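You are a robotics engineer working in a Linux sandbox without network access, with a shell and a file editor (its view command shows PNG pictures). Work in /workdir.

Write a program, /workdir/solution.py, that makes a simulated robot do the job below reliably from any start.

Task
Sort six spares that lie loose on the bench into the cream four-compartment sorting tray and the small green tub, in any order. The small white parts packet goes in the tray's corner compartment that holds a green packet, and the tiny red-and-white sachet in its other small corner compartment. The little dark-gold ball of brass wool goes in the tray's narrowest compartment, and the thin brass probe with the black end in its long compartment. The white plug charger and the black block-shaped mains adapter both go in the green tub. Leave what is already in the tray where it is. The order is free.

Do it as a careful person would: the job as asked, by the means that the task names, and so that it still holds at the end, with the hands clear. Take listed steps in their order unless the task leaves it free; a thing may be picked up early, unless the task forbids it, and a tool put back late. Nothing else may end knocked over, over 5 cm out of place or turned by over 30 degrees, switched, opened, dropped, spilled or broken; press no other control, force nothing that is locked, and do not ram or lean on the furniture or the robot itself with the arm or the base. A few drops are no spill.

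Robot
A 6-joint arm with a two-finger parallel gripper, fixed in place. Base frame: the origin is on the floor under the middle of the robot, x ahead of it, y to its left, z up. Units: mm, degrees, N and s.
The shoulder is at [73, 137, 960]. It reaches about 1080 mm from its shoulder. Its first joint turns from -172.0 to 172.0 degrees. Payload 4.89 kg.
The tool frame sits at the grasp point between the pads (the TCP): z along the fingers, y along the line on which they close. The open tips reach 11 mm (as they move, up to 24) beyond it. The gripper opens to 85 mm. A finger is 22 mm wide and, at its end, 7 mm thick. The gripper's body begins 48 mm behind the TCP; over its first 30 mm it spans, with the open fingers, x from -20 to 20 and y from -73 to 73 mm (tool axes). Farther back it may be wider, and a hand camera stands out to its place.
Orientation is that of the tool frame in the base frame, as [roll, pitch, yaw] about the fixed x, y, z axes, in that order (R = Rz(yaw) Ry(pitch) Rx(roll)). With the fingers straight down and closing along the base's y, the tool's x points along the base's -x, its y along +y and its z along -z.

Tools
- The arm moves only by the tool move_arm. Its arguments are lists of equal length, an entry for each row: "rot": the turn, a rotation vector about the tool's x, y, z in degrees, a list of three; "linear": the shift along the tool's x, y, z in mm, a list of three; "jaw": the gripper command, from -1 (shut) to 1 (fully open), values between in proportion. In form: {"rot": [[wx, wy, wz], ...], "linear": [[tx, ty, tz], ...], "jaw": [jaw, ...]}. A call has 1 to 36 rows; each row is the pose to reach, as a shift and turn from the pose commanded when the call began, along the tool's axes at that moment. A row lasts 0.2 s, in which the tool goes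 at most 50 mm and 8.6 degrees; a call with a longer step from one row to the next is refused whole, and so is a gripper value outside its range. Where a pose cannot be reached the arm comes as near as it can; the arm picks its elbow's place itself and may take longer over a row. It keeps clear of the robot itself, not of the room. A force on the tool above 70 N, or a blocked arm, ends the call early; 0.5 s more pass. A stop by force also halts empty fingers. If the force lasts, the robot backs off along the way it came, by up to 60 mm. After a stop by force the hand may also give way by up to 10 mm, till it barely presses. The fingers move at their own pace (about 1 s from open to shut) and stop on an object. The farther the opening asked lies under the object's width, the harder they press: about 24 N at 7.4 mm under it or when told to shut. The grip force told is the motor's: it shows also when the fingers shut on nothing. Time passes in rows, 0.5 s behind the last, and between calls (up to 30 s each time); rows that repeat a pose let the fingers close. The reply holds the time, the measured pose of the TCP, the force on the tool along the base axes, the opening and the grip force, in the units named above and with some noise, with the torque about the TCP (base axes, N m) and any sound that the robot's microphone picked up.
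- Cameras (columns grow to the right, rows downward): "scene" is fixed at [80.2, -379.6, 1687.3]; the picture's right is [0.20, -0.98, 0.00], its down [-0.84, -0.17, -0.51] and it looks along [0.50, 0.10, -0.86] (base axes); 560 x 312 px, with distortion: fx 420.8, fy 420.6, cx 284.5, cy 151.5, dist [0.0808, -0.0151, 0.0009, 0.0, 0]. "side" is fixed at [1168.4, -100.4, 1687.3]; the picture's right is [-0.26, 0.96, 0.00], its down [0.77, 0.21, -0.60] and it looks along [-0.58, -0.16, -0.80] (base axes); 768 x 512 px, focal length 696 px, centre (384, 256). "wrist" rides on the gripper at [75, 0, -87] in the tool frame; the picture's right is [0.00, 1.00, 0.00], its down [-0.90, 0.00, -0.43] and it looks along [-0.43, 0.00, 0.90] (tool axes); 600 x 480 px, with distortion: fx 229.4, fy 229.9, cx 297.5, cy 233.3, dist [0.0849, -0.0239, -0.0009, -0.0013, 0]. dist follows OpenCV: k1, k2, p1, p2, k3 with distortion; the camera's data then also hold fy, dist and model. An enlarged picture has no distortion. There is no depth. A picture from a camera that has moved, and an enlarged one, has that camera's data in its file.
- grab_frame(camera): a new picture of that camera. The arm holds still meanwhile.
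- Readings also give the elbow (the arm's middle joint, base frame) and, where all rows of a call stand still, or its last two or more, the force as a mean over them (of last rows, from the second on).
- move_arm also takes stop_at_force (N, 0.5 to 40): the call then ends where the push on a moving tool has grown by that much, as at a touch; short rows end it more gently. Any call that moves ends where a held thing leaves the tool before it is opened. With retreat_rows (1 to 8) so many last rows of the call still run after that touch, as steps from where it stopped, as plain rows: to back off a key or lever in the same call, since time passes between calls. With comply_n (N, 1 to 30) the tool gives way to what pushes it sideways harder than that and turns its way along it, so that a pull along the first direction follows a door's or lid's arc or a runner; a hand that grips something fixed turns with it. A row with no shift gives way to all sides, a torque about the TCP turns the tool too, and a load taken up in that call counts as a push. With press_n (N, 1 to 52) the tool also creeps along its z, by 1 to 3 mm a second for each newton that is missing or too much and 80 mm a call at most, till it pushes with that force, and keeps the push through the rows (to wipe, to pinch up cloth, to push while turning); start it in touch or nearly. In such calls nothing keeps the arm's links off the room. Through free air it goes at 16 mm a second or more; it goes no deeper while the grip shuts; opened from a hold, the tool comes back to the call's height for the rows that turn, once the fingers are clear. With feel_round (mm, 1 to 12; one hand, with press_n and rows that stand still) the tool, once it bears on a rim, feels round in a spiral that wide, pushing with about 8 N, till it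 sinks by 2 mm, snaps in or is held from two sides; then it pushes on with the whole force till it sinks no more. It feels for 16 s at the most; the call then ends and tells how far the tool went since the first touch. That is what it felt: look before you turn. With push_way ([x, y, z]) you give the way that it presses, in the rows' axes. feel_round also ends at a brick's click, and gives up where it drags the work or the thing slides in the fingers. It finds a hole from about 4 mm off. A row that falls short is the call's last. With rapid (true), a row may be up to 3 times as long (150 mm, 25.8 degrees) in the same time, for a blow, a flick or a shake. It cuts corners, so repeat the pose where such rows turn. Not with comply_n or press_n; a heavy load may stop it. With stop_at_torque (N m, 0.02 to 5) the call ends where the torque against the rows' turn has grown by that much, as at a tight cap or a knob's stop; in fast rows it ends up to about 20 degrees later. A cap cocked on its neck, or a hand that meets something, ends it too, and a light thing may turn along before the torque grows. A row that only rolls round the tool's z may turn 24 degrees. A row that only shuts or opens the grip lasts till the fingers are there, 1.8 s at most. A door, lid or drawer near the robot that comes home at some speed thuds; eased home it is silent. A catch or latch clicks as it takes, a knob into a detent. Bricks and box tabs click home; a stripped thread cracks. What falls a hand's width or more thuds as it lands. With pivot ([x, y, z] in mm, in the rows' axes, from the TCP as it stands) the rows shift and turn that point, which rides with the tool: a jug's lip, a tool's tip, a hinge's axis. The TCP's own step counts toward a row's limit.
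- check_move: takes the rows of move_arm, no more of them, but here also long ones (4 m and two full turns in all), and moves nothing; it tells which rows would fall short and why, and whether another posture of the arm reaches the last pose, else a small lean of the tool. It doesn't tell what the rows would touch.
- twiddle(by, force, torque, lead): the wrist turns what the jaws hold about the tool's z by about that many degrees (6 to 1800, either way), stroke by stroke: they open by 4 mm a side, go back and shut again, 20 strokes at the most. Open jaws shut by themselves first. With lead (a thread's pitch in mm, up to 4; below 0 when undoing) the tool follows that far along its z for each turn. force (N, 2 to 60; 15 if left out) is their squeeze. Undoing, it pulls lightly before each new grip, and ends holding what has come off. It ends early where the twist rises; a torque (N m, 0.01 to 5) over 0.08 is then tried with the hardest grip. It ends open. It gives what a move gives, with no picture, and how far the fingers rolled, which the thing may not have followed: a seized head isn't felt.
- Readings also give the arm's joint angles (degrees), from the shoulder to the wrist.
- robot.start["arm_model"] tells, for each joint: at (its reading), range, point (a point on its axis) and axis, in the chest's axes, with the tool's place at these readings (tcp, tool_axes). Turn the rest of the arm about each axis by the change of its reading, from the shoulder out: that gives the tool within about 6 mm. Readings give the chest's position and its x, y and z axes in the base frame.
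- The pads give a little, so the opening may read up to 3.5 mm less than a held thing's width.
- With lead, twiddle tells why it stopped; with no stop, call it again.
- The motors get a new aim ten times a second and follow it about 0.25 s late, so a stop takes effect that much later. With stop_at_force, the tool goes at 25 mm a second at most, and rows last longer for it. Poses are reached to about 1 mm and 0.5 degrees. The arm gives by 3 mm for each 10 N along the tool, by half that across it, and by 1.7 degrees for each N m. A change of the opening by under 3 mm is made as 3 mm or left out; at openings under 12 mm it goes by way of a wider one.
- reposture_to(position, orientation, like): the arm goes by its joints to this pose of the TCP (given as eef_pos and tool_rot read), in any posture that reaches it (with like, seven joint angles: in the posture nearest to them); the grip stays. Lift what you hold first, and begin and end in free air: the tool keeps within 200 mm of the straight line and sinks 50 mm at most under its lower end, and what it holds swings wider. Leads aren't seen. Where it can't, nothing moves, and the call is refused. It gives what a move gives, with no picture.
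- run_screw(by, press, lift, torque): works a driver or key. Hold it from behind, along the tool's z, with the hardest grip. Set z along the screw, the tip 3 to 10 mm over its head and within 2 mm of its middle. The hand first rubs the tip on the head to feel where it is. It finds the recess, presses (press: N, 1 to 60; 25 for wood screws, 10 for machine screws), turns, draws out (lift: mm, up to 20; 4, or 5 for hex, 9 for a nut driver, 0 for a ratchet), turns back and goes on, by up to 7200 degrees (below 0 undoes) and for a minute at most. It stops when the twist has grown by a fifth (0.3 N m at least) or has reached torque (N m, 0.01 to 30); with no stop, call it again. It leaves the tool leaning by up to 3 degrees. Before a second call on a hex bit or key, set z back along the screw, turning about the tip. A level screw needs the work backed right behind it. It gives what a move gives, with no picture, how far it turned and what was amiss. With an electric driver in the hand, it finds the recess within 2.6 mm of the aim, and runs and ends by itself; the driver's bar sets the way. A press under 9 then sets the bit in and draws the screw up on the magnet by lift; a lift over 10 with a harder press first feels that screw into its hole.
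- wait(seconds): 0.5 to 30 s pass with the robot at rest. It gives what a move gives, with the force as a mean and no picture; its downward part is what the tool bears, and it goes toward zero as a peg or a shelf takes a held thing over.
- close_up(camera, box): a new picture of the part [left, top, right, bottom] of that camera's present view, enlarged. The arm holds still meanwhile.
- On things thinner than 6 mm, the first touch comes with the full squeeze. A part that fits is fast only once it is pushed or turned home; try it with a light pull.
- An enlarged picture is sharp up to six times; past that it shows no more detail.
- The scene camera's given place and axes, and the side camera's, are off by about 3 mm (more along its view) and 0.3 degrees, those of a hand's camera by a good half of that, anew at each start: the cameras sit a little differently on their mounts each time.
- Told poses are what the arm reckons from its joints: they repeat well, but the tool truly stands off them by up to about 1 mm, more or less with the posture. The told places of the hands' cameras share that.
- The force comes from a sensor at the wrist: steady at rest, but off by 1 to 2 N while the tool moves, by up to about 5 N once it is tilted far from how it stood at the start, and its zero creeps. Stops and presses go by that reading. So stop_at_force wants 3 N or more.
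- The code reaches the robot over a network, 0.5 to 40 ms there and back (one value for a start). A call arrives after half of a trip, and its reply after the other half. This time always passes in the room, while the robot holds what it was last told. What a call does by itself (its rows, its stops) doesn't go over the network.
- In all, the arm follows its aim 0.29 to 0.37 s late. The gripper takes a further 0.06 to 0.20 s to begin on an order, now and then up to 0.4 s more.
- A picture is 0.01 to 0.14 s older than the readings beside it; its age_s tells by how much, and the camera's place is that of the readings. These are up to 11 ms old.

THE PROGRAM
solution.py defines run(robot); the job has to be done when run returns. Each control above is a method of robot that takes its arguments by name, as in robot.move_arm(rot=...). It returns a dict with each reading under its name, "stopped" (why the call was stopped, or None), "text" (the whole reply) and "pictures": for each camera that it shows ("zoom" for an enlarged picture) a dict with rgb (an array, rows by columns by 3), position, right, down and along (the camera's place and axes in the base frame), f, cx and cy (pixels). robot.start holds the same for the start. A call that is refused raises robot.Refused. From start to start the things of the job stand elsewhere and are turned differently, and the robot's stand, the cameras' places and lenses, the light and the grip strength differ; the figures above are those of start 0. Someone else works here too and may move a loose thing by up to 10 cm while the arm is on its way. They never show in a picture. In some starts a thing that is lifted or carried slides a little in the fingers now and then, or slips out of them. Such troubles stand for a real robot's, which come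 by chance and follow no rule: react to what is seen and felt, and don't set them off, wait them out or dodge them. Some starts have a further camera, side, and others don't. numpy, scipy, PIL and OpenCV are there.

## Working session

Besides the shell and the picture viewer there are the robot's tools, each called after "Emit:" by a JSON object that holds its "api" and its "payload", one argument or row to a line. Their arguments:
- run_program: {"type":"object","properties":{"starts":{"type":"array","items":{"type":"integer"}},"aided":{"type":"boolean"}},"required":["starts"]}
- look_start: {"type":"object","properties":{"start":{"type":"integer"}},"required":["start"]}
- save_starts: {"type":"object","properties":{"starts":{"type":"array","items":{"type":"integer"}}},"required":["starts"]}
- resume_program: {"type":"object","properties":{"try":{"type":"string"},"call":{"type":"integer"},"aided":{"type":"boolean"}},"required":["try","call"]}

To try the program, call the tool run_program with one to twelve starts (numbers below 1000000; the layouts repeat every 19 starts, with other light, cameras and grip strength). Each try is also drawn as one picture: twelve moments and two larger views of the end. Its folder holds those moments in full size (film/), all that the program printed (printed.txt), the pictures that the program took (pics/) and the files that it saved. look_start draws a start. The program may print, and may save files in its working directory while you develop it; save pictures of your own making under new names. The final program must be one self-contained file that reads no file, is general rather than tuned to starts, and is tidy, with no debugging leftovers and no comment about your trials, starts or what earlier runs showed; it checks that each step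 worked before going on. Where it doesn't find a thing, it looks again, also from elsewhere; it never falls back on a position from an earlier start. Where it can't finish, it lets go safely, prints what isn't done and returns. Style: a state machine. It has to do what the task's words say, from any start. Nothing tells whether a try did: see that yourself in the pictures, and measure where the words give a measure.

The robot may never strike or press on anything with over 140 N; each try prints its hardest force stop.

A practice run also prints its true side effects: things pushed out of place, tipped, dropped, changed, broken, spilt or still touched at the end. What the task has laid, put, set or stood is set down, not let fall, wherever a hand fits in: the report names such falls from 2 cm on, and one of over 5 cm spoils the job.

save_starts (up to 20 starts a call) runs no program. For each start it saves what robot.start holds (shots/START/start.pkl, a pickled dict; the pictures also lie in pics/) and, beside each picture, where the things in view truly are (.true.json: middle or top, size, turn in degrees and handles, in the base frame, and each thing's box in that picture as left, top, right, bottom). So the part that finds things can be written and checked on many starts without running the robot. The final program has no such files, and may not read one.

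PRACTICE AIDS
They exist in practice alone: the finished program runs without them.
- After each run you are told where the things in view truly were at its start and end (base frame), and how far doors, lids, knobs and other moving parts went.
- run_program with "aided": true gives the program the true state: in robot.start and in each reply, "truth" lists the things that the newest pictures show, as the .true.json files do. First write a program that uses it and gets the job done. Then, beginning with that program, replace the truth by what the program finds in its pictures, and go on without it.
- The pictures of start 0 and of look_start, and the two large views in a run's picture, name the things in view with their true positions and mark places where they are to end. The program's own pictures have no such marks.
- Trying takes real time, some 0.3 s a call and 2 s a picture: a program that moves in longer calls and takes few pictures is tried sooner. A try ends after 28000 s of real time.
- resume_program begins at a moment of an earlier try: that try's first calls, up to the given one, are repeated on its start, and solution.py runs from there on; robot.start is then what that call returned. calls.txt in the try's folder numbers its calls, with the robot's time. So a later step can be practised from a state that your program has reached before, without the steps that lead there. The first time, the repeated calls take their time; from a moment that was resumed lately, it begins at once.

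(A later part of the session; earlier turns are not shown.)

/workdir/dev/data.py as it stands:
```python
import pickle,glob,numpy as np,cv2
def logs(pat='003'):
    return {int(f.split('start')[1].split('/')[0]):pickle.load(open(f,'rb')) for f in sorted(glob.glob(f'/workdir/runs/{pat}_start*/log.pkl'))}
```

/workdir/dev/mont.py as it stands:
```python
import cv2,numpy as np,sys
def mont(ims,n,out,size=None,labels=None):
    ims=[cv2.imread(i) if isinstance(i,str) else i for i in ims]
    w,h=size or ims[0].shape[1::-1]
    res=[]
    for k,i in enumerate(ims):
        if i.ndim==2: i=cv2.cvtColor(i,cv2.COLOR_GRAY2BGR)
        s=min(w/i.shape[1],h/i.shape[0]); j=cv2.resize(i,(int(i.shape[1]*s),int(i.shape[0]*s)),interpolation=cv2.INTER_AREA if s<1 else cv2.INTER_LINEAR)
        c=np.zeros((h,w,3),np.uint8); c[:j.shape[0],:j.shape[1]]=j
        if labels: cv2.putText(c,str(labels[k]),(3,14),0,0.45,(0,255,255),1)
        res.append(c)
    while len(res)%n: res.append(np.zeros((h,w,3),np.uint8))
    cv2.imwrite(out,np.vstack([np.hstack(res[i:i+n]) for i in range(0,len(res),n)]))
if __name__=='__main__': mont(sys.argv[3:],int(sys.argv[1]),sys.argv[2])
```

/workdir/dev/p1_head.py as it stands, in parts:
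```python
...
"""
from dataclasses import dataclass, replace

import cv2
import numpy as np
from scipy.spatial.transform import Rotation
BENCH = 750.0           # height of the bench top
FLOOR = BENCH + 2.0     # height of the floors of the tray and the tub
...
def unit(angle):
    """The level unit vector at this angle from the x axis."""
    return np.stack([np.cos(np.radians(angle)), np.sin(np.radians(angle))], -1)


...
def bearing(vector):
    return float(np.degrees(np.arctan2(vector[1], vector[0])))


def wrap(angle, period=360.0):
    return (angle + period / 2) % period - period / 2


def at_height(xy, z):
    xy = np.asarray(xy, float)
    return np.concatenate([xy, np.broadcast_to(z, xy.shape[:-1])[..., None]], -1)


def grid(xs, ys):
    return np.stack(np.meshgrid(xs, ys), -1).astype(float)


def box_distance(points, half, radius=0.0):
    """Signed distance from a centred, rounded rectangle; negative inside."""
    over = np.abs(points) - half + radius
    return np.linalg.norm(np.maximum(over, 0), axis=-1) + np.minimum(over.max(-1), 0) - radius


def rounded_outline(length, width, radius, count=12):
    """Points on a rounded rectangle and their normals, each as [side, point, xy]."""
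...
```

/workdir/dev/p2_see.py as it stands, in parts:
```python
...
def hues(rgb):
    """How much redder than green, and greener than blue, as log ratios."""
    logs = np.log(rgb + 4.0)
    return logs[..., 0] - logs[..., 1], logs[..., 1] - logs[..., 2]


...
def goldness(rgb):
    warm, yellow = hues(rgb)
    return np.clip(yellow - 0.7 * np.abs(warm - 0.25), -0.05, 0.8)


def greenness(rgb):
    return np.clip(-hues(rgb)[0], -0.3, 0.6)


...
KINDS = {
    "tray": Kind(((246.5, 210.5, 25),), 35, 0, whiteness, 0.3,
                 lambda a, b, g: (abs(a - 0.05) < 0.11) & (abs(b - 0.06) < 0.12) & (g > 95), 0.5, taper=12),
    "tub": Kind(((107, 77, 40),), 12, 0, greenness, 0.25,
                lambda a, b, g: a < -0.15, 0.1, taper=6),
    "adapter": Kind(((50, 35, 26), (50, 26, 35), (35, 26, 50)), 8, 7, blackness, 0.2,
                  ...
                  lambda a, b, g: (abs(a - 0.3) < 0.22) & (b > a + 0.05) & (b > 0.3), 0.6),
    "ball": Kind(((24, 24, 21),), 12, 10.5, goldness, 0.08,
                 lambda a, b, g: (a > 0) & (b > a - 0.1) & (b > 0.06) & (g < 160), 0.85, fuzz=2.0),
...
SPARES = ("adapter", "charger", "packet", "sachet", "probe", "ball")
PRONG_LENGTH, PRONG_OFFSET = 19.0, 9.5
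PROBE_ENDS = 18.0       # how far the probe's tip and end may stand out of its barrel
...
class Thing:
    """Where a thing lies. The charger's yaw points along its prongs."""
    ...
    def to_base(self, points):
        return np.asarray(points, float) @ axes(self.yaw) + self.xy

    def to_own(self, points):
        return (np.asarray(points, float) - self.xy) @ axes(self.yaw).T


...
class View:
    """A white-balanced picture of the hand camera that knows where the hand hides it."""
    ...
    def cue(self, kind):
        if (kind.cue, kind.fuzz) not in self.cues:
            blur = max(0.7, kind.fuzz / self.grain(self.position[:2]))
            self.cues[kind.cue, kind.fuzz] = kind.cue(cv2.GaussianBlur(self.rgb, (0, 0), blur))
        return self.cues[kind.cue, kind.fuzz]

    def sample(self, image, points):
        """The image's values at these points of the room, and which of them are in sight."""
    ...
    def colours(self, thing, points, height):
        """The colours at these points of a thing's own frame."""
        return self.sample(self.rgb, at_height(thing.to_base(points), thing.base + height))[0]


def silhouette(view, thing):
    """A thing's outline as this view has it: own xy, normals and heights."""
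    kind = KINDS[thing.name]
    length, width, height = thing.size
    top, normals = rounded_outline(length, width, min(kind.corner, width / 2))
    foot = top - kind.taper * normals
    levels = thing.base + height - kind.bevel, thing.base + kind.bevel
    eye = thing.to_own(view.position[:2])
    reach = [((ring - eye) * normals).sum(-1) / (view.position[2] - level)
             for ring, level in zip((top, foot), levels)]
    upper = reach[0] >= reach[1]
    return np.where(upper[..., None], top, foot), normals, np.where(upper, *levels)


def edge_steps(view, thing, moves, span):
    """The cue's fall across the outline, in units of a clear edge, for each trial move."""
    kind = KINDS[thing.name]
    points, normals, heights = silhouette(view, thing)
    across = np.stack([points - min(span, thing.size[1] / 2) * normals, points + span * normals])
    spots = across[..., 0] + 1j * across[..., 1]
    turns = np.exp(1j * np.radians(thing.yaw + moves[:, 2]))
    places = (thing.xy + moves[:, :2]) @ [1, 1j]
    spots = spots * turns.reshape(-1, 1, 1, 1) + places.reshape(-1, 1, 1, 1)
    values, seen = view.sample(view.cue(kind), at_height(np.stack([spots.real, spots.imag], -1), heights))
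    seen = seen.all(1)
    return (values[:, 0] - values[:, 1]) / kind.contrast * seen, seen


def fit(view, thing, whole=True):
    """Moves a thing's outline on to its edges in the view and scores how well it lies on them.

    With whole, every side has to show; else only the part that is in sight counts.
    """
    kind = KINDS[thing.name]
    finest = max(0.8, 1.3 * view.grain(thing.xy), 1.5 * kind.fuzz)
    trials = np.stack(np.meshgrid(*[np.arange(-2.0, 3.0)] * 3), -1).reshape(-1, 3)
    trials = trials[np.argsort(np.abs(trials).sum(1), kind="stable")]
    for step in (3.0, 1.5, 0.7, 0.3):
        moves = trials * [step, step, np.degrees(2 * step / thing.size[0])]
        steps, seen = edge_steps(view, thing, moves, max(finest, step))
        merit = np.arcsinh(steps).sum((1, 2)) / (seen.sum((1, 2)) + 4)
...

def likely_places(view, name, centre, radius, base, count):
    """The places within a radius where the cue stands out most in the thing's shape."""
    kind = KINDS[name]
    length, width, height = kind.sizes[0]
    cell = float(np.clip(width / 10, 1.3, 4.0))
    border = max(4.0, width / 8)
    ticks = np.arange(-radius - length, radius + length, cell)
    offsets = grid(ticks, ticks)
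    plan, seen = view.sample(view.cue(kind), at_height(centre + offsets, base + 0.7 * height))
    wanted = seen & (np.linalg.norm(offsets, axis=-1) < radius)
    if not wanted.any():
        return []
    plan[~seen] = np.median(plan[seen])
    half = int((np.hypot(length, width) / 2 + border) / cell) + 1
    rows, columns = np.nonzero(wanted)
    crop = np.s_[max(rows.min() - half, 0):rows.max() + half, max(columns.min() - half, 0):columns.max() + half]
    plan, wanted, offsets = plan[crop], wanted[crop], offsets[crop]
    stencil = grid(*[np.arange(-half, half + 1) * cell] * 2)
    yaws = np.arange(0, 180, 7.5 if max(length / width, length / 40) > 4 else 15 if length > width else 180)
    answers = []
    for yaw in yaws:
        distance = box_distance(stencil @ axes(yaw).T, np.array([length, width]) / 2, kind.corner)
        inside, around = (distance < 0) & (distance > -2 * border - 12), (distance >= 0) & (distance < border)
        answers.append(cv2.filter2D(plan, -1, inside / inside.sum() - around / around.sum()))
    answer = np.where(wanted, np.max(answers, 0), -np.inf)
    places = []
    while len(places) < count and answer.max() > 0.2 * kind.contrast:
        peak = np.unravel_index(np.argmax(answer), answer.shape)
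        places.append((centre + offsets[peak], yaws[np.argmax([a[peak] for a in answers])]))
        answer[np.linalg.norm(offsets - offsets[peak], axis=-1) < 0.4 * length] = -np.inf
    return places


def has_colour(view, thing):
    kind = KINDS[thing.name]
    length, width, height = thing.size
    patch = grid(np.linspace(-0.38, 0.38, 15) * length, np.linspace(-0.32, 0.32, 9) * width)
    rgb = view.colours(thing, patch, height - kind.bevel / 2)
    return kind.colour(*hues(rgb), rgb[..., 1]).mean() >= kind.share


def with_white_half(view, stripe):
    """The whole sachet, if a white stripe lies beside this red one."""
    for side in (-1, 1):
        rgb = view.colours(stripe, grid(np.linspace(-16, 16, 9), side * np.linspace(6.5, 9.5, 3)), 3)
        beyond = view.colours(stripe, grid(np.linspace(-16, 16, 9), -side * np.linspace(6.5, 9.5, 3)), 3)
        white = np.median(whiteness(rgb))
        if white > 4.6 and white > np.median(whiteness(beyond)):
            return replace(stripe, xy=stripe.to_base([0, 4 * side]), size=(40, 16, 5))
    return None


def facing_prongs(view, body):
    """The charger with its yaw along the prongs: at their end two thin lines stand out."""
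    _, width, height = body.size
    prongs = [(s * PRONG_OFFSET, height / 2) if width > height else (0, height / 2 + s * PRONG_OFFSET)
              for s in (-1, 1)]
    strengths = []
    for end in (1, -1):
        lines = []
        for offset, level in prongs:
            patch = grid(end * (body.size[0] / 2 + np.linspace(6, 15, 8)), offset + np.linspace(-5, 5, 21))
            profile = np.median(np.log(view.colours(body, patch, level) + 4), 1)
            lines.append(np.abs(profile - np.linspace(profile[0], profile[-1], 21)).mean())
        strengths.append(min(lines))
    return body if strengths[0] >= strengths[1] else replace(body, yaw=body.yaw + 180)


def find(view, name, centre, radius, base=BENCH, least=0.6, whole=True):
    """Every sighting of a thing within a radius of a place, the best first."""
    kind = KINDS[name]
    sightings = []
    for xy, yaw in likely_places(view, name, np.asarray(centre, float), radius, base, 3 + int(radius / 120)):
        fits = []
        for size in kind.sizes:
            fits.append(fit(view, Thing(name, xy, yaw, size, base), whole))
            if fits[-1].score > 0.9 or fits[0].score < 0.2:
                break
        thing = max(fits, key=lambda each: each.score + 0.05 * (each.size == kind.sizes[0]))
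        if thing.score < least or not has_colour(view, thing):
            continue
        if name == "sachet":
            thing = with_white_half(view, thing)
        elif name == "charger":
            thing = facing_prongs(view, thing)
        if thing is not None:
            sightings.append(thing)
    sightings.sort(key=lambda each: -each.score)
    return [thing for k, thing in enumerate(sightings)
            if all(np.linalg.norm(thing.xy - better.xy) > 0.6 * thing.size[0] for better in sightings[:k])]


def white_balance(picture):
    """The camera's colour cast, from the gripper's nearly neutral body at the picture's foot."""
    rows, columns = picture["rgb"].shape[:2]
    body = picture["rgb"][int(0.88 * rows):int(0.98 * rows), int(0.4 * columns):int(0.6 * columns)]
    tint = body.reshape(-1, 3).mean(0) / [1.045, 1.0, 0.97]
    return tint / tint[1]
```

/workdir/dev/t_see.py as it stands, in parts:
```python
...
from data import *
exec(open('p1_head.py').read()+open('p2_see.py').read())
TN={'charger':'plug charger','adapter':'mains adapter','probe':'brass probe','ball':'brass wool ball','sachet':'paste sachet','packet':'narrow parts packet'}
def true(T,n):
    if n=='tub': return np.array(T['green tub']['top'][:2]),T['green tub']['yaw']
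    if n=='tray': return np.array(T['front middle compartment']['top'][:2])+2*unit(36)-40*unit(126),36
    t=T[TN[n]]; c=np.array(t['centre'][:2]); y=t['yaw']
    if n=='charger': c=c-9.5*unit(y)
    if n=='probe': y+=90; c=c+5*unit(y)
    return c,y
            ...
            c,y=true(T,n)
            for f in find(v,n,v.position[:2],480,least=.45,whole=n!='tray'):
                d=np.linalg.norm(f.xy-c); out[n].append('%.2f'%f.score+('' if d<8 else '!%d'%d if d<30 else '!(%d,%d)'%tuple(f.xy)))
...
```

View /tmp/a.png

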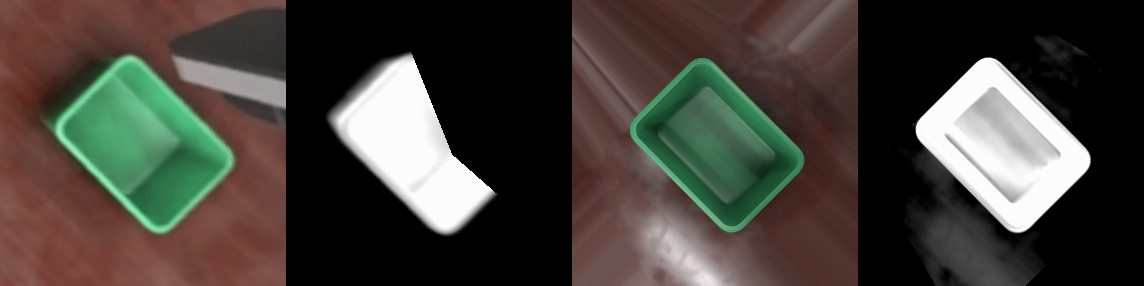

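```bash
cd /workdir/dev; sed -i 's/plan\[~seen\] = np.median(plan\[seen\])/plan[~seen] = np.percentile(plan[seen], 20)/' p2_see.py; python3 t_see.py
```

```text
20 9.9s tray  | tub  | adapter 0.85 0.45!(498,-395) | charger 0.78 | packet 1.00 0.98 0.58!(572,-73) 1.00 1.00 | sachet 0.99 0.99 1.00 0.99 | probe 0.57!(219,-520) 0.99 0.54 | ball 0.79!(259,-487) 0.61!(199,-559) 0.99 0.86!(330,-516)
    7.7s tray 0.46!30y88 0.63/3 0.40!19y-89 0.68!27y89 | tub MISS MISS | adapter 1.00/2 0.95/3 | charger 0.98/2 1.00/3 0.41!106y81S | packet 0.52!110 1.00/2 1.00/3 | sachet 0.93/3 0.95/3 | probe 1.00/2 1.00/2 | ball MISS MISS
22 10.4s tray 0.85 | tub  | adapter 0.91 | charger 0.48 0.62 | packet 0.99 0.46!(560,-244) 0.67!(567,-236) | sachet 0.99 0.99 | probe 0.98 0.61 | ball 0.81!(241,-522) 0.99
    7.3s tray 0.48!28y89 0.47!81y89 0.63!23y89 0.73!23y89 | tub MISS MISS | adapter 0.98/2 0.98/2 | charger 0.99/1 0.58/1 0.45!184y-88 | packet 1.00/3 0.99/3 | sachet 0.96/3 0.95/2 | probe 0.73/2 0.99/1 | ball MISS MISS 0.40!180
23 8.6s tray 1.00 0.99 | tub 0.55 | adapter 0.61 0.99 0.47!(530,-459) | charger 0.95 0.94!(640,-61) 0.47!(642,-53) 0.45 0.45 | packet 1.00 1.00 0.70!(622,-337) | sachet 1.00 0.99 1.00 1.00 | probe 0.50 0.96 1.00 0.57 | ball 0.85!(282,-573) 0.58!(348,-609)
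    7.0s tray 0.47!26y89 0.51!79y-89 0.47!109y88 0.64!28y89 | tub MISS MISS | adapter 0.99/2 0.99/2 | charger 0.98/2 MISS | packet 0.85/2 0.91/3 | sachet 0.98/3 0.99/3 | probe 1.00/2 1.00/2 | ball 1.00/3 1.00/2
26 8.5s tray 0.67 0.64!17 | tub 0.73 | adapter 0.89 | charger 0.84 | packet 0.99 1.00 0.54!(661,-253) 0.64!(666,-242) | sachet 1.00 0.99 1.00 | probe 0.55 1.00 0.59 | ball 0.84!(231,-531) 0.57!(297,-566)
    8.7s tray 0.90/3 0.95/2 0.44!29y89 0.70!23y89 | tub MISS MISS | adapter 0.99/2 0.99/3 | charger 0.98/3 0.98/4 | packet 0.93/3 1.00/3 | sachet 0.91/3 0.81/2 | probe 1.00/3 1.00/3 | ball 1.00/3 1.00/3
27 10.8s tray 0.99 0.78 1.00 | tub 0.48 0.67 0.67 0.61 | adapter 0.97 0.97 | charger  | packet  | sachet 1.00 1.00 | probe 1.00 1.00 1.00 0.67!(870,-352) 0.91 | ball 0.88
    10.3s tray 0.59/5 0.61/3 0.41!114y41 0.65!26y89 | tub MISS MISS | adapter 0.87/4 0.85/4 | charger 0.98/3 1.00/4 | packet 0.97/4 0.87/4 | sachet 0.97/2 0.96/3 | probe 1.00/3 1.00/3 | ball 1.00/3 1.00/3
33 11.8s tray 1.00 0.99 | tub 0.67 | adapter 0.67!9 | charger 0.83 0.77 | packet 1.00 0.80!(579,-82) 1.00 0.55!(571,-92) | sachet 0.98 0.99 1.00 0.99 | probe 0.53 0.45!(230,-602) 0.99 0.59 | ball 0.60!(307,-536) 0.99
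    10.1s tray 0.50!27y89 0.45!30y89 MISS 0.73!23y89 | tub MISS MISS | adapter 0.99/2 0.99/4 | charger 0.95/3 0.98/4 | packet 0.40!229y-18 0.96/3 0.99/3 | sachet 0.87/3 0.84/4 | probe 0.54/4 0.58/4 | ball 1.00/2 0.97/5
```

```bash
cd /workdir/dev; python3 - <<'E'
from t_see import *
from mont import mont
L=logs(); l=L[20]; T=l[-1]['truth']; w=white_balance(l[0]['pic']); ims=[]
v=View(l[8]['pic'],w,0,False); print(v.position)
for xy,y in likely_places(v,'tub',v.position[:2],130,BENCH,3):
    t=fit(v,Thing('tub',xy,y,(107,77,40))); print(xy,y,t.xy,t.yaw,t.score,has_colour(v,t))
t=fit(v,Thing('tub',np.array([849.,0]),45,(107,77,40))); print(t)
print(edge_steps(v,t,np.zeros((1,3)),1.6)[0].round(1))
P=at_height(np.array([849,0])+grid(np.arange(-100,100,8),np.arange(-100,100,8)),778)
c,s=v.sample(v.cue(KINDS['tub']),P)
for r,q in zip(c,s): print(''.join('%2d'%(x*10+3) if y else ' .' for x,y in zip(r,q)))
E
```

```text
[848.7   1.2 947.2]
[871.7   8.2] 135 [870.9   2.5] 134.89290508502228 0.20448221266269684 True
[831.7  -7.8] 135 [8.29400000e+02 1.66533454e-16] 136.07094914977725 0.13276009261608124 True
[839.7  40.2] 135 [836.6  36.1] 136.71351863964358 0.09626629203557968 True
Thing(name='tub', xy=array([849.1,   2.2]), yaw=np.float64(45.0), size=(107, 77, 40), base=750.0, score=0.2726857364177704)
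[[[1.  3.4 3.6 3.6 3.6 3.6 3.6 3.6 3.6 3.6 3.6 3.6 3.6 3.4 3.6 3.6]
  [3.4 3.2 2.9 2.9 2.5 2.6 2.8 2.8 2.9 2.4 2.3 2.3 2.5 3.1 3.6 3.6]
  [3.4 3.1 0.  0.  0.  0.  0.  0.  0.  0.  0.  0.  0.  0.  3.6 1.6]
  [0.  0.  0.3 0.3 0.4 0.3 0.4 0.4 0.4 0.6 0.5 0.5 0.4 0.5 0.3 0.1]]]
 . . . . . . . . . . . . . . . . . . . . . . . . .
 . . . . . . . . . . . . . . 0 0 . . . . . . . . .
 . . . . . . . . . . . . . 0 0 0 0 0 . . . . . . .
 . . . . . . . . . . . . 0 0 0 0 0 1 0 . . . . . .
 . . . . . . . . . . . 0 0 0 0 0 0 0 0 0 0 . . . .
 . . . . . . . . . . 3 9 8 0 0 0 0 0 0 0 0 0 0 . .
 . . . . . . . . . 4 9 9 9 7 0 0 0 0 0 0 0 0 0 0 .
 . . . . . . . . 4 9 9 9 9 9 7 0 0 0 0 0 0 0 0 0 0
 . . . . . . . 4 9 9 9 6 6 9 9 7 0 0 0 0 0 0 0 0 0
 . . . . . . 5 9 9 9 6 6 6 6 9 9 7 0 0 0 0 0 0 0 0
 . . . . . 5 9 9 9 7 7 6 6 7 7 9 9 8 0 0 0 0 0 0 0
 . . . . 0 8 9 9 9 8 7 7 6 6 7 7 9 9 8 0 0 0 0 0 0
 . . . 0 0 9 9 9 8 9 8 7 7 6 6 7 7 9 9 8 0 0 0 0 0
 . . 0 0 0 0 8 9 9 8 9 8 8 7 6 6 7 7 9 9 9 0 0 0 0
 . 0 0 0 0 1 1 8 9 9 8 9 8 8 8 7 7 8 8 9 9 0 0 0 0
 . 0 0 0 0 0 1 1 8 9 9 8 8 8 8 8 9 9 9 9 9 0 0 0 0
 . 0 0 0 0 0 1 1 0 7 9 9 7 8 8 9 8 9 9 9 0 0 0 0 0
 . . 0 0 0 0 0 1 0 0 7 9 9 6 7 8 9 9 9 0 0 0 0 0 .
 . . 0 0 0 0 0 1 1 0 0 7 9 9 8 9 9 9 0 0 0 0 0 . .
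 . . . 0 0 0 0 1 1 1 0 0 7 9 9 9 9 0 0 0 0 0 . . .
 . . . 0 0 1 1 2 1 1 1 1 0 7 9 8 0 0 0 0 0 . . . .
 . . . . 0 1 2 2 2 2 1 1 0 0 0 0 0 0 0 0 . . . . .
 . . . . . 0 2 2 2 2 2 2 1 1 0 0 0 0 0 . . . . . .
 . . . . . 0 1 2 2 2 2 2 1 1 1 0 0 0 . . . . . . .
 . . . . . . 1 1 2 2 2 2 2 1 1 1 0 . . . . . . . .
```

```bash
cd /workdir/dev; python3 - <<'E'
s=open('p2_see.py').read()
a=s.index('def silhouette'); b=s.index('def likely_places')
s=s[:a]+'''def silhouette(view, thing):
    """A thing's outline as this view has it: own xy, normals and heights."""
    kind = KINDS[thing.name]
    length, width, height = thing.size
    top, normals = rounded_outline(length, width, min(kind.corner, width / 2))
    foot = top - kind.taper * normals
    levels = thing.base + height - kind.bevel, thing.base + kind.bevel
    eye = thing.to_own(view.position[:2])
    slants = [np.arctan(((ring - eye) * normals).sum(-1) / (view.position[2] - level))
              for ring, level in zip((top, foot), levels)]
    upper, slant = slants[0] >= slants[1], np.maximum(*slants)
    points = np.where(upper[..., None], top, foot) - kind.bevel * (1 - np.cos(slant))[..., None] * normals
    return points, normals, np.where(upper, *levels) + kind.bevel * np.sin(slant)


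def edge_steps(view, kind, outline, poses, span):
    """The cue's fall across an outline, in clear edges, for each pose (x, y, yaw, growth)."""
    points, normals, heights = outline
    x, y, yaw, growth = poses.T[..., None, None]
    spots = np.stack([points @ [1, 1j] + (growth + offset) * (normals @ [1, 1j])
                      for offset in (-min(span, kind.sizes[0][1] / 2), span)])
    spots = spots * np.exp(1j * np.radians(yaw)) + x + 1j * y
    values, seen = view.sample(view.cue(kind), at_height(np.stack([spots.real, spots.imag], -1), heights))
    seen = seen.all(0)
    return (values[0] - values[1]) / kind.contrast * seen, seen


def fit(view, thing, whole=True):
    """Moves a thing's outline on to its edges in the view and scores how well it lies on them.

    With whole, every side has to show; else only the part that is in sight counts.
    """
    kind, length, grain = KINDS[thing.name], thing.size[0], view.grain(thing.xy)
    outline = silhouette(view, thing)
    finest = max(0.8, 1.2 * grain, 1.5 * kind.fuzz)
    slack = 0.6 + 0.6 * grain + 0.008 * length + kind.fuzz / 2
    trials = np.stack(np.meshgrid(*[[0.0, -1.0, 1.0]] * 4), -1).reshape(-1, 4)
    pose = np.array([*thing.xy, thing.yaw, 0.0])
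    for step in (6, 3, 3, 1.5, 1.5, 0.8, 0.4, 0.2)[length < 100:]:
        poses = pose + trials * [step, step, np.degrees(2 * step / length), step / 2]
        poses[:, 3] = np.clip(poses[:, 3], -slack, slack)
        steps, seen = edge_steps(view, kind, outline, poses, max(finest, 1.3 * step))
        pose = poses[np.argmax(np.arcsinh(steps).sum((1, 2)) / (seen.sum((1, 2)) + 4))]
    (near,), (seen,) = edge_steps(view, kind, outline, pose[None], finest + 0.8)
    (far,), _ = edge_steps(view, kind, outline, pose[None], 2.2 * (finest + 0.8))
    sharpness = np.clip(near / np.maximum(0.7 * far, 0.1), 0, 1)
    sides = (np.tanh(np.maximum(near, 0)) * sharpness ** 2).sum(1)
    if whole:
        score = (sides.mean() + sides.min()) / 2 / seen.shape[1]
    else:
        score = sides.sum() / max(seen.sum(), 0.25 * seen.size)
    return replace(thing, xy=pose[:2], yaw=float(pose[2]), score=float(score))


'''+s[b:]
s=s.replace("def find(view, name, centre, radius, base=BENCH, least=0.6, whole=True):","def find(view, name, centre, radius, base=BENCH, least=0.6):").replace("Thing(name, xy, yaw, size, base), whole))","Thing(name, xy, yaw, size, base)))")
open('p2_see.py','w').write(s)
t=open('t_see.py').read()
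t=t.replace(",whole=n!='tray'","").replace("F=find(v,n,v.position[:2],130,least=.4)","F=find(v,n,v.position[:2],130,least=.4) if n not in ('tray','tub') else [fit(v,Thing(n,c+[5,-4],y+2,KINDS[n].sizes[0]),False)]")
open('t_see.py','w').write(t)
E
python3 t_see.py; python3 - <<'E'
from t_see import *
L=logs()
for s in (20,22):
  l=L[s]; T=l[-1]['truth']; w=white_balance(l[0]['pic'])
  v=View(l[17]['pic'],w,0,False); print(true(T,'ball'))
  for xy,y in likely_places(v,'ball',v.position[:2],130,BENCH,3):
    t=fit(v,Thing('ball',xy,y,(24,24,21))); print(xy,y,t.xy,t.score,has_colour(v,t))
E
```

```text
20 11.5s tray  | tub  | adapter 1.00 | charger 1.00 0.51!(574,-188) 0.47!(580,-191) 0.46!(562,-171) | packet 1.00 1.00 0.73!(571,-73) 1.00 1.00 | sachet 0.99 0.99 1.00 0.99 | probe 0.60!(218,-520) 0.99 1.00 | ball 0.86!(198,-557) 0.55!(263,-488) 0.67!(334,-518)
    8.8s tray 0.96/3 0.96/3 0.90/3 0.90/3 | tub 1.00/1 1.00/2 | adapter 0.99/2 0.99/2 | charger 0.95/2 1.00/3 0.47!106y81S | packet 0.51!110 0.68!108y6 0.44!110y5 0.65!109y6 1.00/2 1.00/3 | sachet 0.92/2 0.94/3 | probe 1.00/1 1.00/2 | ball MISS MISS
22 11.5s tray  | tub  | adapter 0.96 | charger 0.56 0.47 0.62 | packet 1.00 0.71!(567,-237) | sachet 0.90 0.99 | probe 0.99 0.99 | ball 0.81!(240,-520) 1.00
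    9.0s tray 0.95/2 0.96/2 0.91/3 0.90/2 | tub 0.97/2 1.00/2 | adapter 0.99/2 0.99/2 | charger 0.99/1 0.95/2 0.44!184y-88 | packet 1.00/3 1.00/3 | sachet 0.96/2 0.97/2 | probe 1.00/2 1.00/1 | ball MISS MISS 0.49!185
23 11.7s tray  | tub 0.51 | adapter 0.81 0.98 0.71 | charger 1.00 0.95!(640,-61) 0.88!(638,-60) | packet 0.94 0.55!(440,-296) 1.00 0.54!(623,-351) 0.58!(618,-340) 0.76!(622,-338) | sachet 1.00 0.99 1.00 1.00 | probe 1.00 0.99 1.00 1.00 | ball 0.60!(283,-573) 0.86!(352,-612)
    9.2s tray 0.95/4 0.96/4 0.92/4 0.90/4 | tub 1.00/2 1.00/2 | adapter 0.99/2 0.99/2 | charger 1.00/3 MISS 0.45!302y-104S | packet 0.87/2 0.93/2 | sachet 0.98/3 0.99/3 | probe 1.00/2 1.00/2 | ball 1.00/3 1.00/2
26 11.5s tray  | tub 0.74 | adapter 0.88 0.46!(463,-432) | charger 0.51!(558,-89) 0.87 | packet 0.99 1.00 0.65!(658,-251) 0.52!(665,-242) | sachet 1.00 0.99 1.00 | probe 1.00 0.50!(187,-566) 1.00 0.99 | ball 0.65!(232,-531) 0.45!(182,-541) 0.61!(283,-451) 0.79!(301,-569)
    8.9s tray 0.89/2 0.96/2 0.91/3 0.91/3 | tub 1.00/3 1.00/3 | adapter 0.99/2 0.99/3 | charger 0.97/3 0.98/3 0.43!191y-47S | packet 0.94/2 1.00/3 | sachet 0.92/3 0.85/2 | probe 1.00/3 1.00/3 | ball 1.00/3 1.00/3
27 10.3s tray 0.54 | tub 0.50 0.75 0.99 0.98 | adapter 0.97 0.97 | charger  | packet  | sachet 1.00 1.00 | probe 1.00 1.00 1.00 0.78!(869,-350) 0.91 0.68!(871,-352) | ball 0.85!11
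    9.5s tray 0.96/4 0.96/4 0.92/4 0.91/4 | tub 0.99/3 0.99/3 | adapter 0.88/4 0.88/5 | charger 0.97/3 1.00/4 | packet 0.49!162y-58 0.42!159y-57 0.98/4 0.89/4 | sachet 0.96/2 0.97/3 | probe 0.46!181y88 1.00/3 1.00/3 | ball 1.00/3 1.00/3
33 11.1s tray  | tub 0.67 | adapter 0.46!(536,-434) 0.45!(561,-423) 0.89!10 | charger 0.90 0.47!(542,-260) 0.77 | packet 1.00 0.71!(578,-83) 1.00 0.64!(569,-94) | sachet 0.98 0.99 0.99 0.99 | probe 0.46!(258,-569) 1.00 | ball 0.88!(233,-608) 0.85!(308,-539) 0.53!(252,-542) 0.58!(352,-455)
    6.8s tray 0.89/1 0.94/1 0.91/3 0.90/2 | tub 0.95/2 0.74/3 | adapter 0.99/2 0.99/4 | charger 0.40!447y-108S 0.98/3 0.99/4 0.44!174y95 | packet 0.42!230y-18 0.44!169y83 0.98/3 1.00/3 | sachet 0.88/3 0.90/3 | probe 1.00/4 1.00/4 | ball 0.41!218 1.00/3 1.00/5
(array([ 682., -145.]), 91.0)
[ 741.6 -119.9] 0 [ 744.1 -120.3] 0.3543422818183899 False
[720.  -95.9] 0 [716.8 -96.1] 0.26301974058151245 False
[ 734.4 -112.7] 0 [ 733.1 -108.8] 0.30073702335357666 False
(array([ 644., -163.]), 140.0)
[ 680.  -127.1] 0 [ 687.  -133.7] 0.5246590375900269 False
[ 706.4 -153.5] 0 [ 707.2 -153.5] 0.4607948362827301 False
[ 687.2 -134.3] 0 [ 685.2 -131.7] 0.47447097301483154 False
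```

```bash
cd /workdir/dev; python3 - <<'E'
s=open('p2_see.py').read()
s=s.replace('''def greenness(rgb):''','''def oliveness(rgb):
    return np.minimum(goldness(rgb), 0.3)


def greenness(rgb):''')
s=s.replace("10.5, goldness, 0.08","10.5, oliveness, 0.08")
s=s.replace('''def likely_places(view, name, centre, radius, base, count):
    """The places within a radius where the cue stands out most in the thing's shape."""''','''def likely_places(view, name, centre, radius, base):
    """Yields the places within a radius where the cue stands out in the thing's shape, best first."""''')
s=s.replace("    if not wanted.any():\n        return []\n","    if not wanted.any():\n        return\n")
a=s.index("    places = []\n"); b=s.index("def with_white_half")
s=s[:a]+'''    for _ in range(25):
        peak = np.unravel_index(np.argmax(answer), answer.shape)
        if answer[peak] < 0.2 * kind.contrast:
            return
        yaw = float(yaws[np.argmax([each[peak] for each in answers])])
        yield Thing(name, centre + offsets[peak], yaw, kind.sizes[0], base)
        answer[np.linalg.norm(offsets - offsets[peak], axis=-1) < 0.4 * length] = -np.inf


def colour_share(view, thing):
    """The share of a thing's top that has its colour, over the share that it needs."""
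    kind = KINDS[thing.name]
    length, width, height = thing.size
    patch = grid(np.linspace(-0.38, 0.38, 15) * length, np.linspace(-0.32, 0.32, 9) * width)
    rgb = view.colours(thing, patch, height - kind.bevel / 2)
    return kind.colour(*hues(rgb), rgb[..., 1]).mean() / kind.share


def bench_share(view, points):
    """For each row of points, the share that shows the bare, dark red bench top."""
    rgb, seen = view.sample(view.rgb, at_height(points, BENCH))
    warm, yellow = hues(rgb)
    return (seen & (warm > 0.1) & (warm < 1.0) & (yellow < 0.5 * warm + 0.02)).mean(-1)


def line_strength(view, thing, patch, height):
    """How much a thin line that runs along the rows of this patch stands out."""
    profile = np.median(np.log(view.colours(thing, patch, height) + 4), 1)
    return np.abs(profile - np.linspace(profile[0], profile[-1], len(profile))).mean()


'''+s[b:]
a=s.index("    strengths = []\n"); b=s.index("def white_balance")
s=s[:a]+'''    stretch, across = body.size[0] / 2 + np.linspace(6, 15, 8), np.linspace(-5, 5, 21)
    ahead, behind = (min(line_strength(view, body, grid(end * stretch, offset + across), level)
                         for offset, level in prongs) for end in (1, -1))
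    return body if ahead >= behind else replace(body, yaw=body.yaw + 180)


def find(view, name, centre, radius, base=BENCH, least=0.6):
    """Every sighting of a thing within a radius of a place, the best first."""
    kind = KINDS[name]
    places = likely_places(view, name, np.asarray(centre, float), radius, base)
    sightings = []
    for guess in islice((place for place in places if colour_share(view, place) > 0.6), 5):
        thing = fit(view, guess)
        if 0.2 < thing.score < 0.85:
            others = [fit(view, replace(guess, size=size)) for size in kind.sizes[1:]]
            thing = max([thing] + others, key=lambda each: each.score + 0.15 * (each is thing))
        if thing.score < least or colour_share(view, thing) < 1:
            continue
        if name == "sachet":
            thing = with_white_half(view, thing)
        elif name == "charger":
            thing = facing_prongs(view, thing)
        if thing is not None:
            sightings.append(thing)
    return distinct(sightings)


def distinct(sightings):
    """The sightings, best first, without the repeats of one place."""
    ranked = sorted(sightings, key=lambda each: -each.score)
    return [thing for k, thing in enumerate(ranked)
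            if all(np.linalg.norm(thing.xy - better.xy) > 0.6 * thing.size[0] for better in ranked[:k])]


'''+s[b:]
open('p2_see.py','w').write(s)
h=open('p1_head.py').read()
h=h.replace("from dataclasses import dataclass, replace\n","from dataclasses import dataclass, replace\nfrom enum import Enum, auto\nfrom itertools import islice, product\n")
open('p1_head.py','w').write(h)
E
cat > p3_plan.py <<'E'
# ---------------------------------------------------------------- the tray and the tub

# The tray's own x runs along its length, and its y toward the three small compartments.
TRAY_INSIDE, TRAY_INSIDE_CORNER = np.array([112.0, 96.0]), 25.0
DIVIDER_HEIGHT = 21.0
DIVIDERS = (((-112, -16.5), (112, -16.5)), ((-29.5, -16.5), (-29.5, 96)), ((26, -16.5), (26, 96)))
COMPARTMENTS = {                                # least x, least y, greatest x, greatest y
    "first corner": (-120, -14, -32, 104),
    "narrow": (-27, -14, 23.5, 104),
    "second corner": (28.5, -14, 120, 104),
    "long": (-120, -104, 120, -19),
}
CELL = 1.5
TRAY_PLAN = grid(np.arange(-123, 123.1, CELL), np.arange(-105, 105.1, CELL))
TUB_INSIDE = np.array([46.5, 33.5])             # half sizes, a little above its floor
CHARGER_TILT = 24.0


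def room_in(compartment, points):
    """How far these points of the tray's frame lie inside a compartment's walls."""
    low, high = np.reshape(COMPARTMENTS[compartment], (2, 2))
    return -np.maximum(box_distance(points - (low + high) / 2, (high - low) / 2),
                       box_distance(points, TRAY_INSIDE, TRAY_INSIDE_CORNER))


def facing_dividers(view, tray):
    """The tray, turned the way round in which its dividers lie where the view shows them."""
    def evidence(turned):
        total = 0.0
        for start, end in np.array(DIVIDERS, float):
            across = np.linspace(-7, 7, 29)[:, None, None] * unit(bearing(end - start) + 90)
            total += line_strength(view, turned, np.linspace(start, end, 40)[4:-4] + across, DIVIDER_HEIGHT)
        return total
    return max(tray, replace(tray, yaw=tray.yaw + 180), key=evidence)


def tray_contents(view, tray):
    """Which cells of the tray's plan are taken, and the compartment for each of its spares."""
    rgb = cv2.GaussianBlur(view.colours(tray, TRAY_PLAN, 4), (0, 0), 0.7)
    warm, yellow = hues(rgb)
    floor = np.max([room_in(name, TRAY_PLAN) for name in COMPARTMENTS], 0) > 2
    off_colour = np.abs(warm - np.median(warm[floor])) + np.abs(yellow - np.median(yellow[floor])) > 0.065
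    taken = floor & (off_colour | (rgb[..., 1] < 0.55 * np.median(rgb[floor][:, 1])))
    taken = cv2.morphologyEx(taken.astype(np.uint8), cv2.MORPH_OPEN, np.ones((2, 2), np.uint8)) > 0
    green = {name: np.sum((warm < -0.3) & (room_in(name, TRAY_PLAN) > 0)) * CELL ** 2
             for name in ("first corner", "second corner")}
    without_green, with_green = sorted(green, key=green.get)
    if green[with_green] < 300:
        return taken, None
    return taken, {"packet": with_green, "sachet": without_green, "ball": "narrow", "probe": "long"}


def footprint(thing):
    """Half the length and width that a thing covers, with its thin ends."""
    ends = {"probe": PROBE_ENDS, "charger": PRONG_LENGTH}.get(thing.name, 0.0)
    return np.array([thing.size[0] / 2 + ends, thing.size[1] / 2])


def free_spot(compartment, taken, thing, grasp):
    """Where in the tray's frame (xy, yaw) the thing and the fingers have the most room."""
    room = room_in(compartment, TRAY_PLAN).astype(np.float32)
    clear = cv2.distanceTransform((~taken | (room < 0)).astype(np.uint8), cv2.DIST_L2, 5) * CELL
    crowding = np.exp(-clear / 3).astype(np.float32)
    stencil = grid(*[np.arange(-36, 37) * CELL] * 2)
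    hand_half = np.array([FINGER_WIDTH / 2, (grasp.width + RELEASE_PLAY) / 2 + FINGER_BACK])
    best = np.inf, None, None
    for yaw in np.arange(0, 180, 7.5):
        own = stencil @ axes(yaw).T
        body = box_distance(own, footprint(thing), KINDS[thing.name].corner) < 0
        hand = box_distance(own, hand_half + [abs(grasp.along), 0]) < 0
        walls = cv2.erode(room, (body | hand).astype(np.uint8), borderValue=-10)
        cost = (np.maximum(2 - walls, 0) + 0.6 * np.exp(-np.maximum(walls, 0) / 4)
                + 2.0 * cv2.filter2D(crowding, -1, body / body.sum())
                + 0.8 * cv2.dilate(crowding, hand.astype(np.uint8))
                + 2.0 * cv2.filter2D(crowding, -1, hand / hand.sum()))
        cell = np.unravel_index(np.argmin(cost), cost.shape)
        if cost[cell] < best[0]:
            best = cost[cell], TRAY_PLAN[cell], float(yaw)
    return best[1:]


# ---------------------------------------------------------------- grasps

FINGER_WIDTH, FINGER_BACK = 22.0, 13.0
RELEASE_PLAY = 4.0      # how much wider than a thing the fingers open to let it go
GRIP_HEIGHT = {"adapter": 8.0, "charger": 8.0, "packet": 3.0, "ball": 2.5, "probe": 0.8, "sachet": 0.6}


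def tip_reach(opening):
    """How far the finger tips stand beyond the TCP."""
    return float(np.interp(opening, (0, 12, 25, 40, 55, 70, 85), (23.7, 23.9, 23.6, 22.3, 19.8, 16.0, 10.7)))


@dataclass(frozen=True)
class Grasp:
    heading: float      # the fingers close across this direction
    along: float        # how far from the thing's middle, along the heading
    width: float
    opening: float
    crosswise: bool     # it spans the thing's length, and so serves only to move it aside
    cost: float


def raised_edges(thing):
    """Points (x, y, z) along the edges of a thing that a finger could strike."""
    length, width, height = thing.size
    kind = KINDS[thing.name]
    rings = [(0.0, height)]
    if kind.taper:
        rings += [(4.5, height), (4.5 + kind.taper / 3, height / 2), (3 + kind.taper, 5)]
    elif thing.name == "probe":
        length += 2 * PROBE_ENDS
    points = [at_height(thing.to_base(rounded_outline(length - 2 * inset, width - 2 * inset,
                                                      max(kind.corner - inset, 0.5), int(length / 3))[0]),
                        thing.base + level).reshape(-1, 3) for inset, level in rings]
    lines = []
    if thing.name == "tray":
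        lines = [(start, end, DIVIDER_HEIGHT) for start, end in DIVIDERS]
    elif thing.name == "charger":
        lines = [((length / 2, y), (length / 2 + PRONG_LENGTH, y), height / 2 + 2)
                 for y in (-PRONG_OFFSET - 2, 0, PRONG_OFFSET + 2)]
    points += [at_height(thing.to_base(np.linspace(start, end, 80)), thing.base + level)
               for start, end, level in lines]
    return np.vstack(points)


def hand_clearance(xy, heading, opening, tips, obstacles):
    """The least level distance from the obstacles to the hand, with its tips at this height."""
    above = obstacles[obstacles[:, 2] > tips]
    rise = above[:, 2] - tips
    half = np.c_[np.interp(rise, (36, 42), (FINGER_WIDTH / 2, 20)),
                 opening / 2 + np.interp(rise, (4, 6, 37, 45, 90), (7.5, FINGER_BACK, FINGER_BACK, 25, 45))]
    return box_distance((above[:, :2] - xy) @ axes(heading).T, half).min(initial=50.0)


def plan_grasp(thing, obstacles):
    """The grasp across the thing that keeps the fingers clear of what stands about it."""
    length, width, _ = thing.size
    if thing.name == "ball":
        ways = [(heading, 21.0, 0.0, False) for heading in np.arange(0, 180, 15.0)]
    else:
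        ways = [(thing.yaw, width, length / 2 - 12, False)]
        if thing.name != "probe":
            ways.append((thing.yaw + 90, length, 0.0, True))
    tips = thing.base + GRIP_HEIGHT[thing.name]
    near = obstacles[np.linalg.norm(obstacles[:, :2] - thing.xy, axis=1) < 130]
    grasps = []
    for (heading, span, spare), share, play in product([way[:3] for way in ways], (0, -0.5, 0.5, -1, 1), (8, 5, 3)):
        crosswise = span > width
        along = share * spare
        clear = hand_clearance(thing.xy + along * unit(heading), heading, span + 2 * play, tips, near)
        turn = abs(wrap(heading - bearing(thing.xy), 180))
        cost = (2 * max(3 - clear, 0) + 0.05 * max(10 - clear, 0) + 1.5 * abs(share)
                + 0.4 * (8 - play) + 5 * crosswise + 0.001 * turn)
        grasps.append(Grasp(heading, along, span, span + 2 * play, crosswise, cost))
    return min(grasps, key=lambda grasp: grasp.cost)


def open_ground(views, near, obstacles):
    """The nearest place on the bench with room all round it, or None."""
    places = near + grid(*[np.arange(-200, 201, 10)] * 2).reshape(-1, 2)
    disc = np.vstack([radius * unit(np.arange(0, 360, 20.0)) for radius in (15, 35, 55)])
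    bare = np.max([bench_share(view, places[:, None] + disc) for view in views], 0) > 0.93
    for place in sorted(places[bare], key=lambda place: np.linalg.norm(place - near)):
        if np.linalg.norm(obstacles[:, :2] - place, axis=1).min(initial=np.inf) > 55:
            return place
    return None


E
python3 - <<'E'
s=open('/workdir/dev/p3_plan.py').read()
s=s.replace("(heading, 21.0, 0.0, False)","(heading, 21.0, 0.0)").replace("length / 2 - 12, False)","length / 2 - 12)").replace("length, 0.0, True)","length, 0.0)").replace("product([way[:3] for way in ways],","product(ways,")
open('/workdir/dev/p3_plan.py','w').write(s)
E
cat > p4_arm.py <<'E'
# ---------------------------------------------------------------- the arm

UPRIGHT = np.zeros(2)
TOUCH = 4.0             # the force at which a guarded move ends


class Slipped(Exception):
    """The held thing has left the fingers."""


class Blocked(Exception):
    """A move that should have been free was stopped."""


def attitude(heading, lean=UPRIGHT):
    """The tool's axes. It points down, tipped toward lean, with its camera behind the heading."""
    turn = (Rotation.from_rotvec([lean[1], -lean[0], 0], degrees=True)
            * Rotation.from_euler("z", heading, degrees=True))
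    return turn.as_matrix() @ np.diag([-1.0, 1.0, -1.0])


def wrist_heading(heading, xy, period=360.0):
    """Of the headings that do the same, the one that turns the wrist least at this place."""
    neutral = bearing(xy) - 12
    return neutral + wrap(heading - neutral, period)


class Arm:
    def __init__(self, robot):
        self.robot = robot
        self.reading = robot.start
        self.opening = 85.0
        self.held_width = None

    @property
    def position(self):
        return np.array(self.reading["eef_pos"], float)

    @property
    def axes(self):
        return Rotation.from_euler("xyz", self.reading["tool_rot"], degrees=True).as_matrix()

    @property
    def gap(self):
        return self.reading["finger_gap"]

    def posture(self):
        """The tool's heading, counted on through the wrist's range, and its lean."""
        along = self.axes[:, 2]
        lean = np.degrees(np.arctan2(np.hypot(*along[:2]), -along[2])) * unit(bearing(along))
        heading = -bearing((attitude(0, lean).T @ self.axes)[:, 0] * [1, 1, 0])
        joints = self.reading["joint angles"]
        rough = joints[0] - joints[-1]
        return rough + wrap(heading - rough), lean

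    def rows(self, poses):
        """The rows of a call that lead through these poses (position, axes)."""
        here, now = self.position, self.axes
        return {"rot": [Rotation.from_matrix(now.T @ turn).as_rotvec(degrees=True).tolist() for _, turn in poses],
                "linear": [(now.T @ (position - here)).tolist() for position, _ in poses],
                "jaw": [self.opening / 42.5 - 1] * len(poses)}

    def reaches(self, position, lean=UPRIGHT):
        """Whether the arm gets there without being fully stretched."""
        beyond = position + 10 * np.append(unit(bearing(position)), 0)
        reply = self.robot.check_move(**self.rows([(beyond, attitude(bearing(position), lean))]))
        return not str(reply.get("would fall short", "")).startswith("row")

    def move(self, position, heading=None, lean=None, opening=None, step=40.0, guarded=False):
        """Moves in a straight line. Tells whether a guarded move ended at a touch."""
        start, (first_heading, first_lean) = self.position, self.posture()
        shift = np.asarray(position, float) - start
        turn = 0.0 if heading is None else heading - first_heading
        tip = UPRIGHT if lean is None else lean - first_lean
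        if opening is not None:
            self.opening = float(np.clip(opening, 0, 85))
        count = int(np.ceil(max(np.linalg.norm(shift) / step, (abs(turn) + np.linalg.norm(tip)) / 7, 0.5)))
        for shares in np.array_split(np.arange(1, count + 1) / count, 1 + max(count // 35, int(abs(turn) // 140))):
            poses = [(start + share * shift, attitude(first_heading + share * turn, first_lean + share * tip))
                     for share in np.append(shares, shares[-1])]
            guard = {"stop_at_force": TOUCH} if guarded else {}
            self.reading = self.robot.move_arm(**self.rows(poses), **guard)
            stopped = self.reading["stopped"]
            if self.held_width is not None and (self.gap < 0.4 * self.held_width or "left" in str(stopped)):
                raise Slipped
            if stopped and guarded:
                return True
            if stopped:
                raise Blocked(stopped)
        return False

    def to_height(self, z, **how):
        return self.move(np.append(self.position[:2], z), **how)

    def travel(self, position, heading, lean=UPRIGHT, opening=None):
        """Goes to a pose in free air, and first straight up if it stands among the things."""
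        clear = min(position[2], BENCH + 90)
        if self.position[2] < clear - 2:
            self.to_height(clear)
        self.move(position, heading, lean, opening)

    def settle(self, position, heading, lean=UPRIGHT):
        """Takes out what is left of the error after a long move."""
        if np.linalg.norm(self.position - position) > 1.0:
            self.move(position, heading, lean)

    def lower(self, position, heading, lean, step):
        """Goes down till something is touched. A touch counts when it is felt again in the same place."""
        last_touch = np.inf
        while self.move(position, heading, lean, step=step, guarded=True):
            height = self.position[2]
            if height < position[2] + 6 or last_touch - height < 1.0:
                return True
            last_touch, step = height, min(step, 1.2)
        return False

    def grip(self, opening):
        """Sets the fingers and waits till they stand."""
        self.held_width = None
        self.opening = float(np.clip(opening, 0, 85))
        for _ in range(3):
            before = self.gap
            self.reading = self.robot.move_arm(**self.rows([(self.position, self.axes)] * 3))
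            if abs(self.gap - self.opening) < 1.5 or abs(self.gap - before) < 0.5 or self.reading["finger_force"] > 15:
                break


E
cat > p5_job.py <<'E'
# ---------------------------------------------------------------- the job

CAMERA_BEHIND = 75.0                # the camera rides this far behind the TCP's axis
CLOSE_BOX = [150, 10, 450, 250]     # parts of its picture that the fingers leave free
TRAY_BOX = [120, 0, 480, 250]
TUB_SPARES = ("adapter", "charger")
MOST_TRIES = 7                      # grasps for one spare
MOST_SEARCHES = 6                   # searches for one thing
MOST_STEPS = 400


class State(Enum):
    SURVEY = auto()
    CALIBRATE = auto()
    MAP_TRAY = auto()
    CHOOSE = auto()
    SEARCH = auto()
    LOOK = auto()
    GRASP = auto()
    CARRY = auto()
    SET_DOWN = auto()
    CHECK = auto()
    MAKE_ROOM = auto()
    RECOVER = auto()
    FINAL_CHECK = auto()
    FINISH = auto()
    DONE = auto()


@dataclass(frozen=True)
class Hold:
    """A thing in the fingers: its middle in the tool's frame, and its yaw from the tool's heading."""
    thing: Thing
    grasp: Grasp
    middle: np.ndarray
    turn: float


class Job:
    """The state machine. Each state is the method of its name, and returns the next state."""

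    def __init__(self, robot):
        self.robot = robot
        self.arm = Arm(robot)
        self.white = white_balance(robot.start["pictures"]["wrist"])
        self.camera_shift = np.zeros(3)                 # the camera's mounting error, in the tool's frame
        self.wide_views = []
        self.sightings = {name: [] for name in KINDS}   # where each thing may be, best first
        self.tray = self.tub = None
        self.taken = self.compartment = None            # the tray's full cells; each spare's compartment
        self.sorted = {}                                # the spares that were seen in their places
        self.tries = dict.fromkeys(SPARES, 0)
        self.searches = dict.fromkeys(KINDS, 0)
        self.last_place = {}
        self.name = self.hold = self.goal = None        # the spare in work, its hold and where it goes

    def run(self):
        state = State.SURVEY
        for _ in range(MOST_STEPS):
            if state in (State.FINISH, State.DONE):
                break
            try:
                state = getattr(self, state.name.lower())()
            except (Slipped, Blocked, self.robot.Refused) as trouble:
                print(f"{state.name}: {type(trouble).__name__} {trouble}")
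                state = State.FINISH if state is State.RECOVER else State.RECOVER
        self.finish()

    # -------- looking

    def snap(self, box=None):
        if box is None:
            picture = self.robot.grab_frame(camera="wrist")["pictures"]["wrist"]
        else:
            picture = self.robot.close_up(camera="wrist", box=box)["pictures"]["zoom"]
        return View(picture, self.white, self.arm.axes @ self.camera_shift, self.hold is not None)

    def look_at(self, xy, height, heading, ahead, box=None, lean=UPRIGHT):
        """A view from a height over the bench, with xy so far ahead of the point under the camera."""
        position = at_height(xy + (CAMERA_BEHIND - ahead) * unit(heading), BENCH + height)
        for _ in range(20):
            if np.hypot(*position[:2]) < 750 or self.arm.reaches(position, lean):
                break
            position[:2] -= 15 * unit(bearing(position))
        self.arm.travel(position, wrist_heading(heading, position), lean, None if self.hold else 85)
        return self.snap(box)

    def wide_look(self, xy, names, height=330, tipped=0.0):
        """Looks over the bench from above a place and notes where the named things may be."""
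        outward = bearing(xy)
        view = self.look_at(xy, height, outward, 0, lean=tipped * unit(outward))
        self.wide_views.append(view)
        for name in names:
            found = find(view, name, xy + 80 * unit(outward), 1.35 * height, least=0.5)
            self.sightings[name] = distinct(self.sightings[name] + [t for t in found if self.believable(view, t)])

    def believable(self, view, thing):
        """A thing has bench about it, unless it is seen very clearly near where it last was."""
        ring = thing.xy + (np.hypot(*thing.size[:2]) / 2 + 10) * unit(np.arange(0, 360, 10.0))
        if bench_share(view, ring[None])[0] > 0.35:
            return True
        return thing.score > 0.85 and np.linalg.norm(thing.xy - self.last_place.get(thing.name, np.inf)) < 130

    def sweep(self, names, shift=0.0):
        """Looks over the bench, fanning out from where the scene camera aims, till all are clearly seen."""
        scene = self.robot.start["pictures"]["scene"]
        aim = scene["position"] + scene["along"] * (BENCH - scene["position"][2]) / scene["along"][2]
        far, near = (690, 10), (480, 0)
        for (radius, tipped), side in ((far, 9), (far, -9), (near, -9), (near, 9), (far, -26), (far, 26),
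                                       (near, 30), (near, -30)):
            self.wide_look(radius * unit(bearing(aim) + side + shift), names, tipped=tipped)
            names = [name for name in names if not self.sightings[name] or self.sightings[name][0].score < 0.9]
            if not names:
                break

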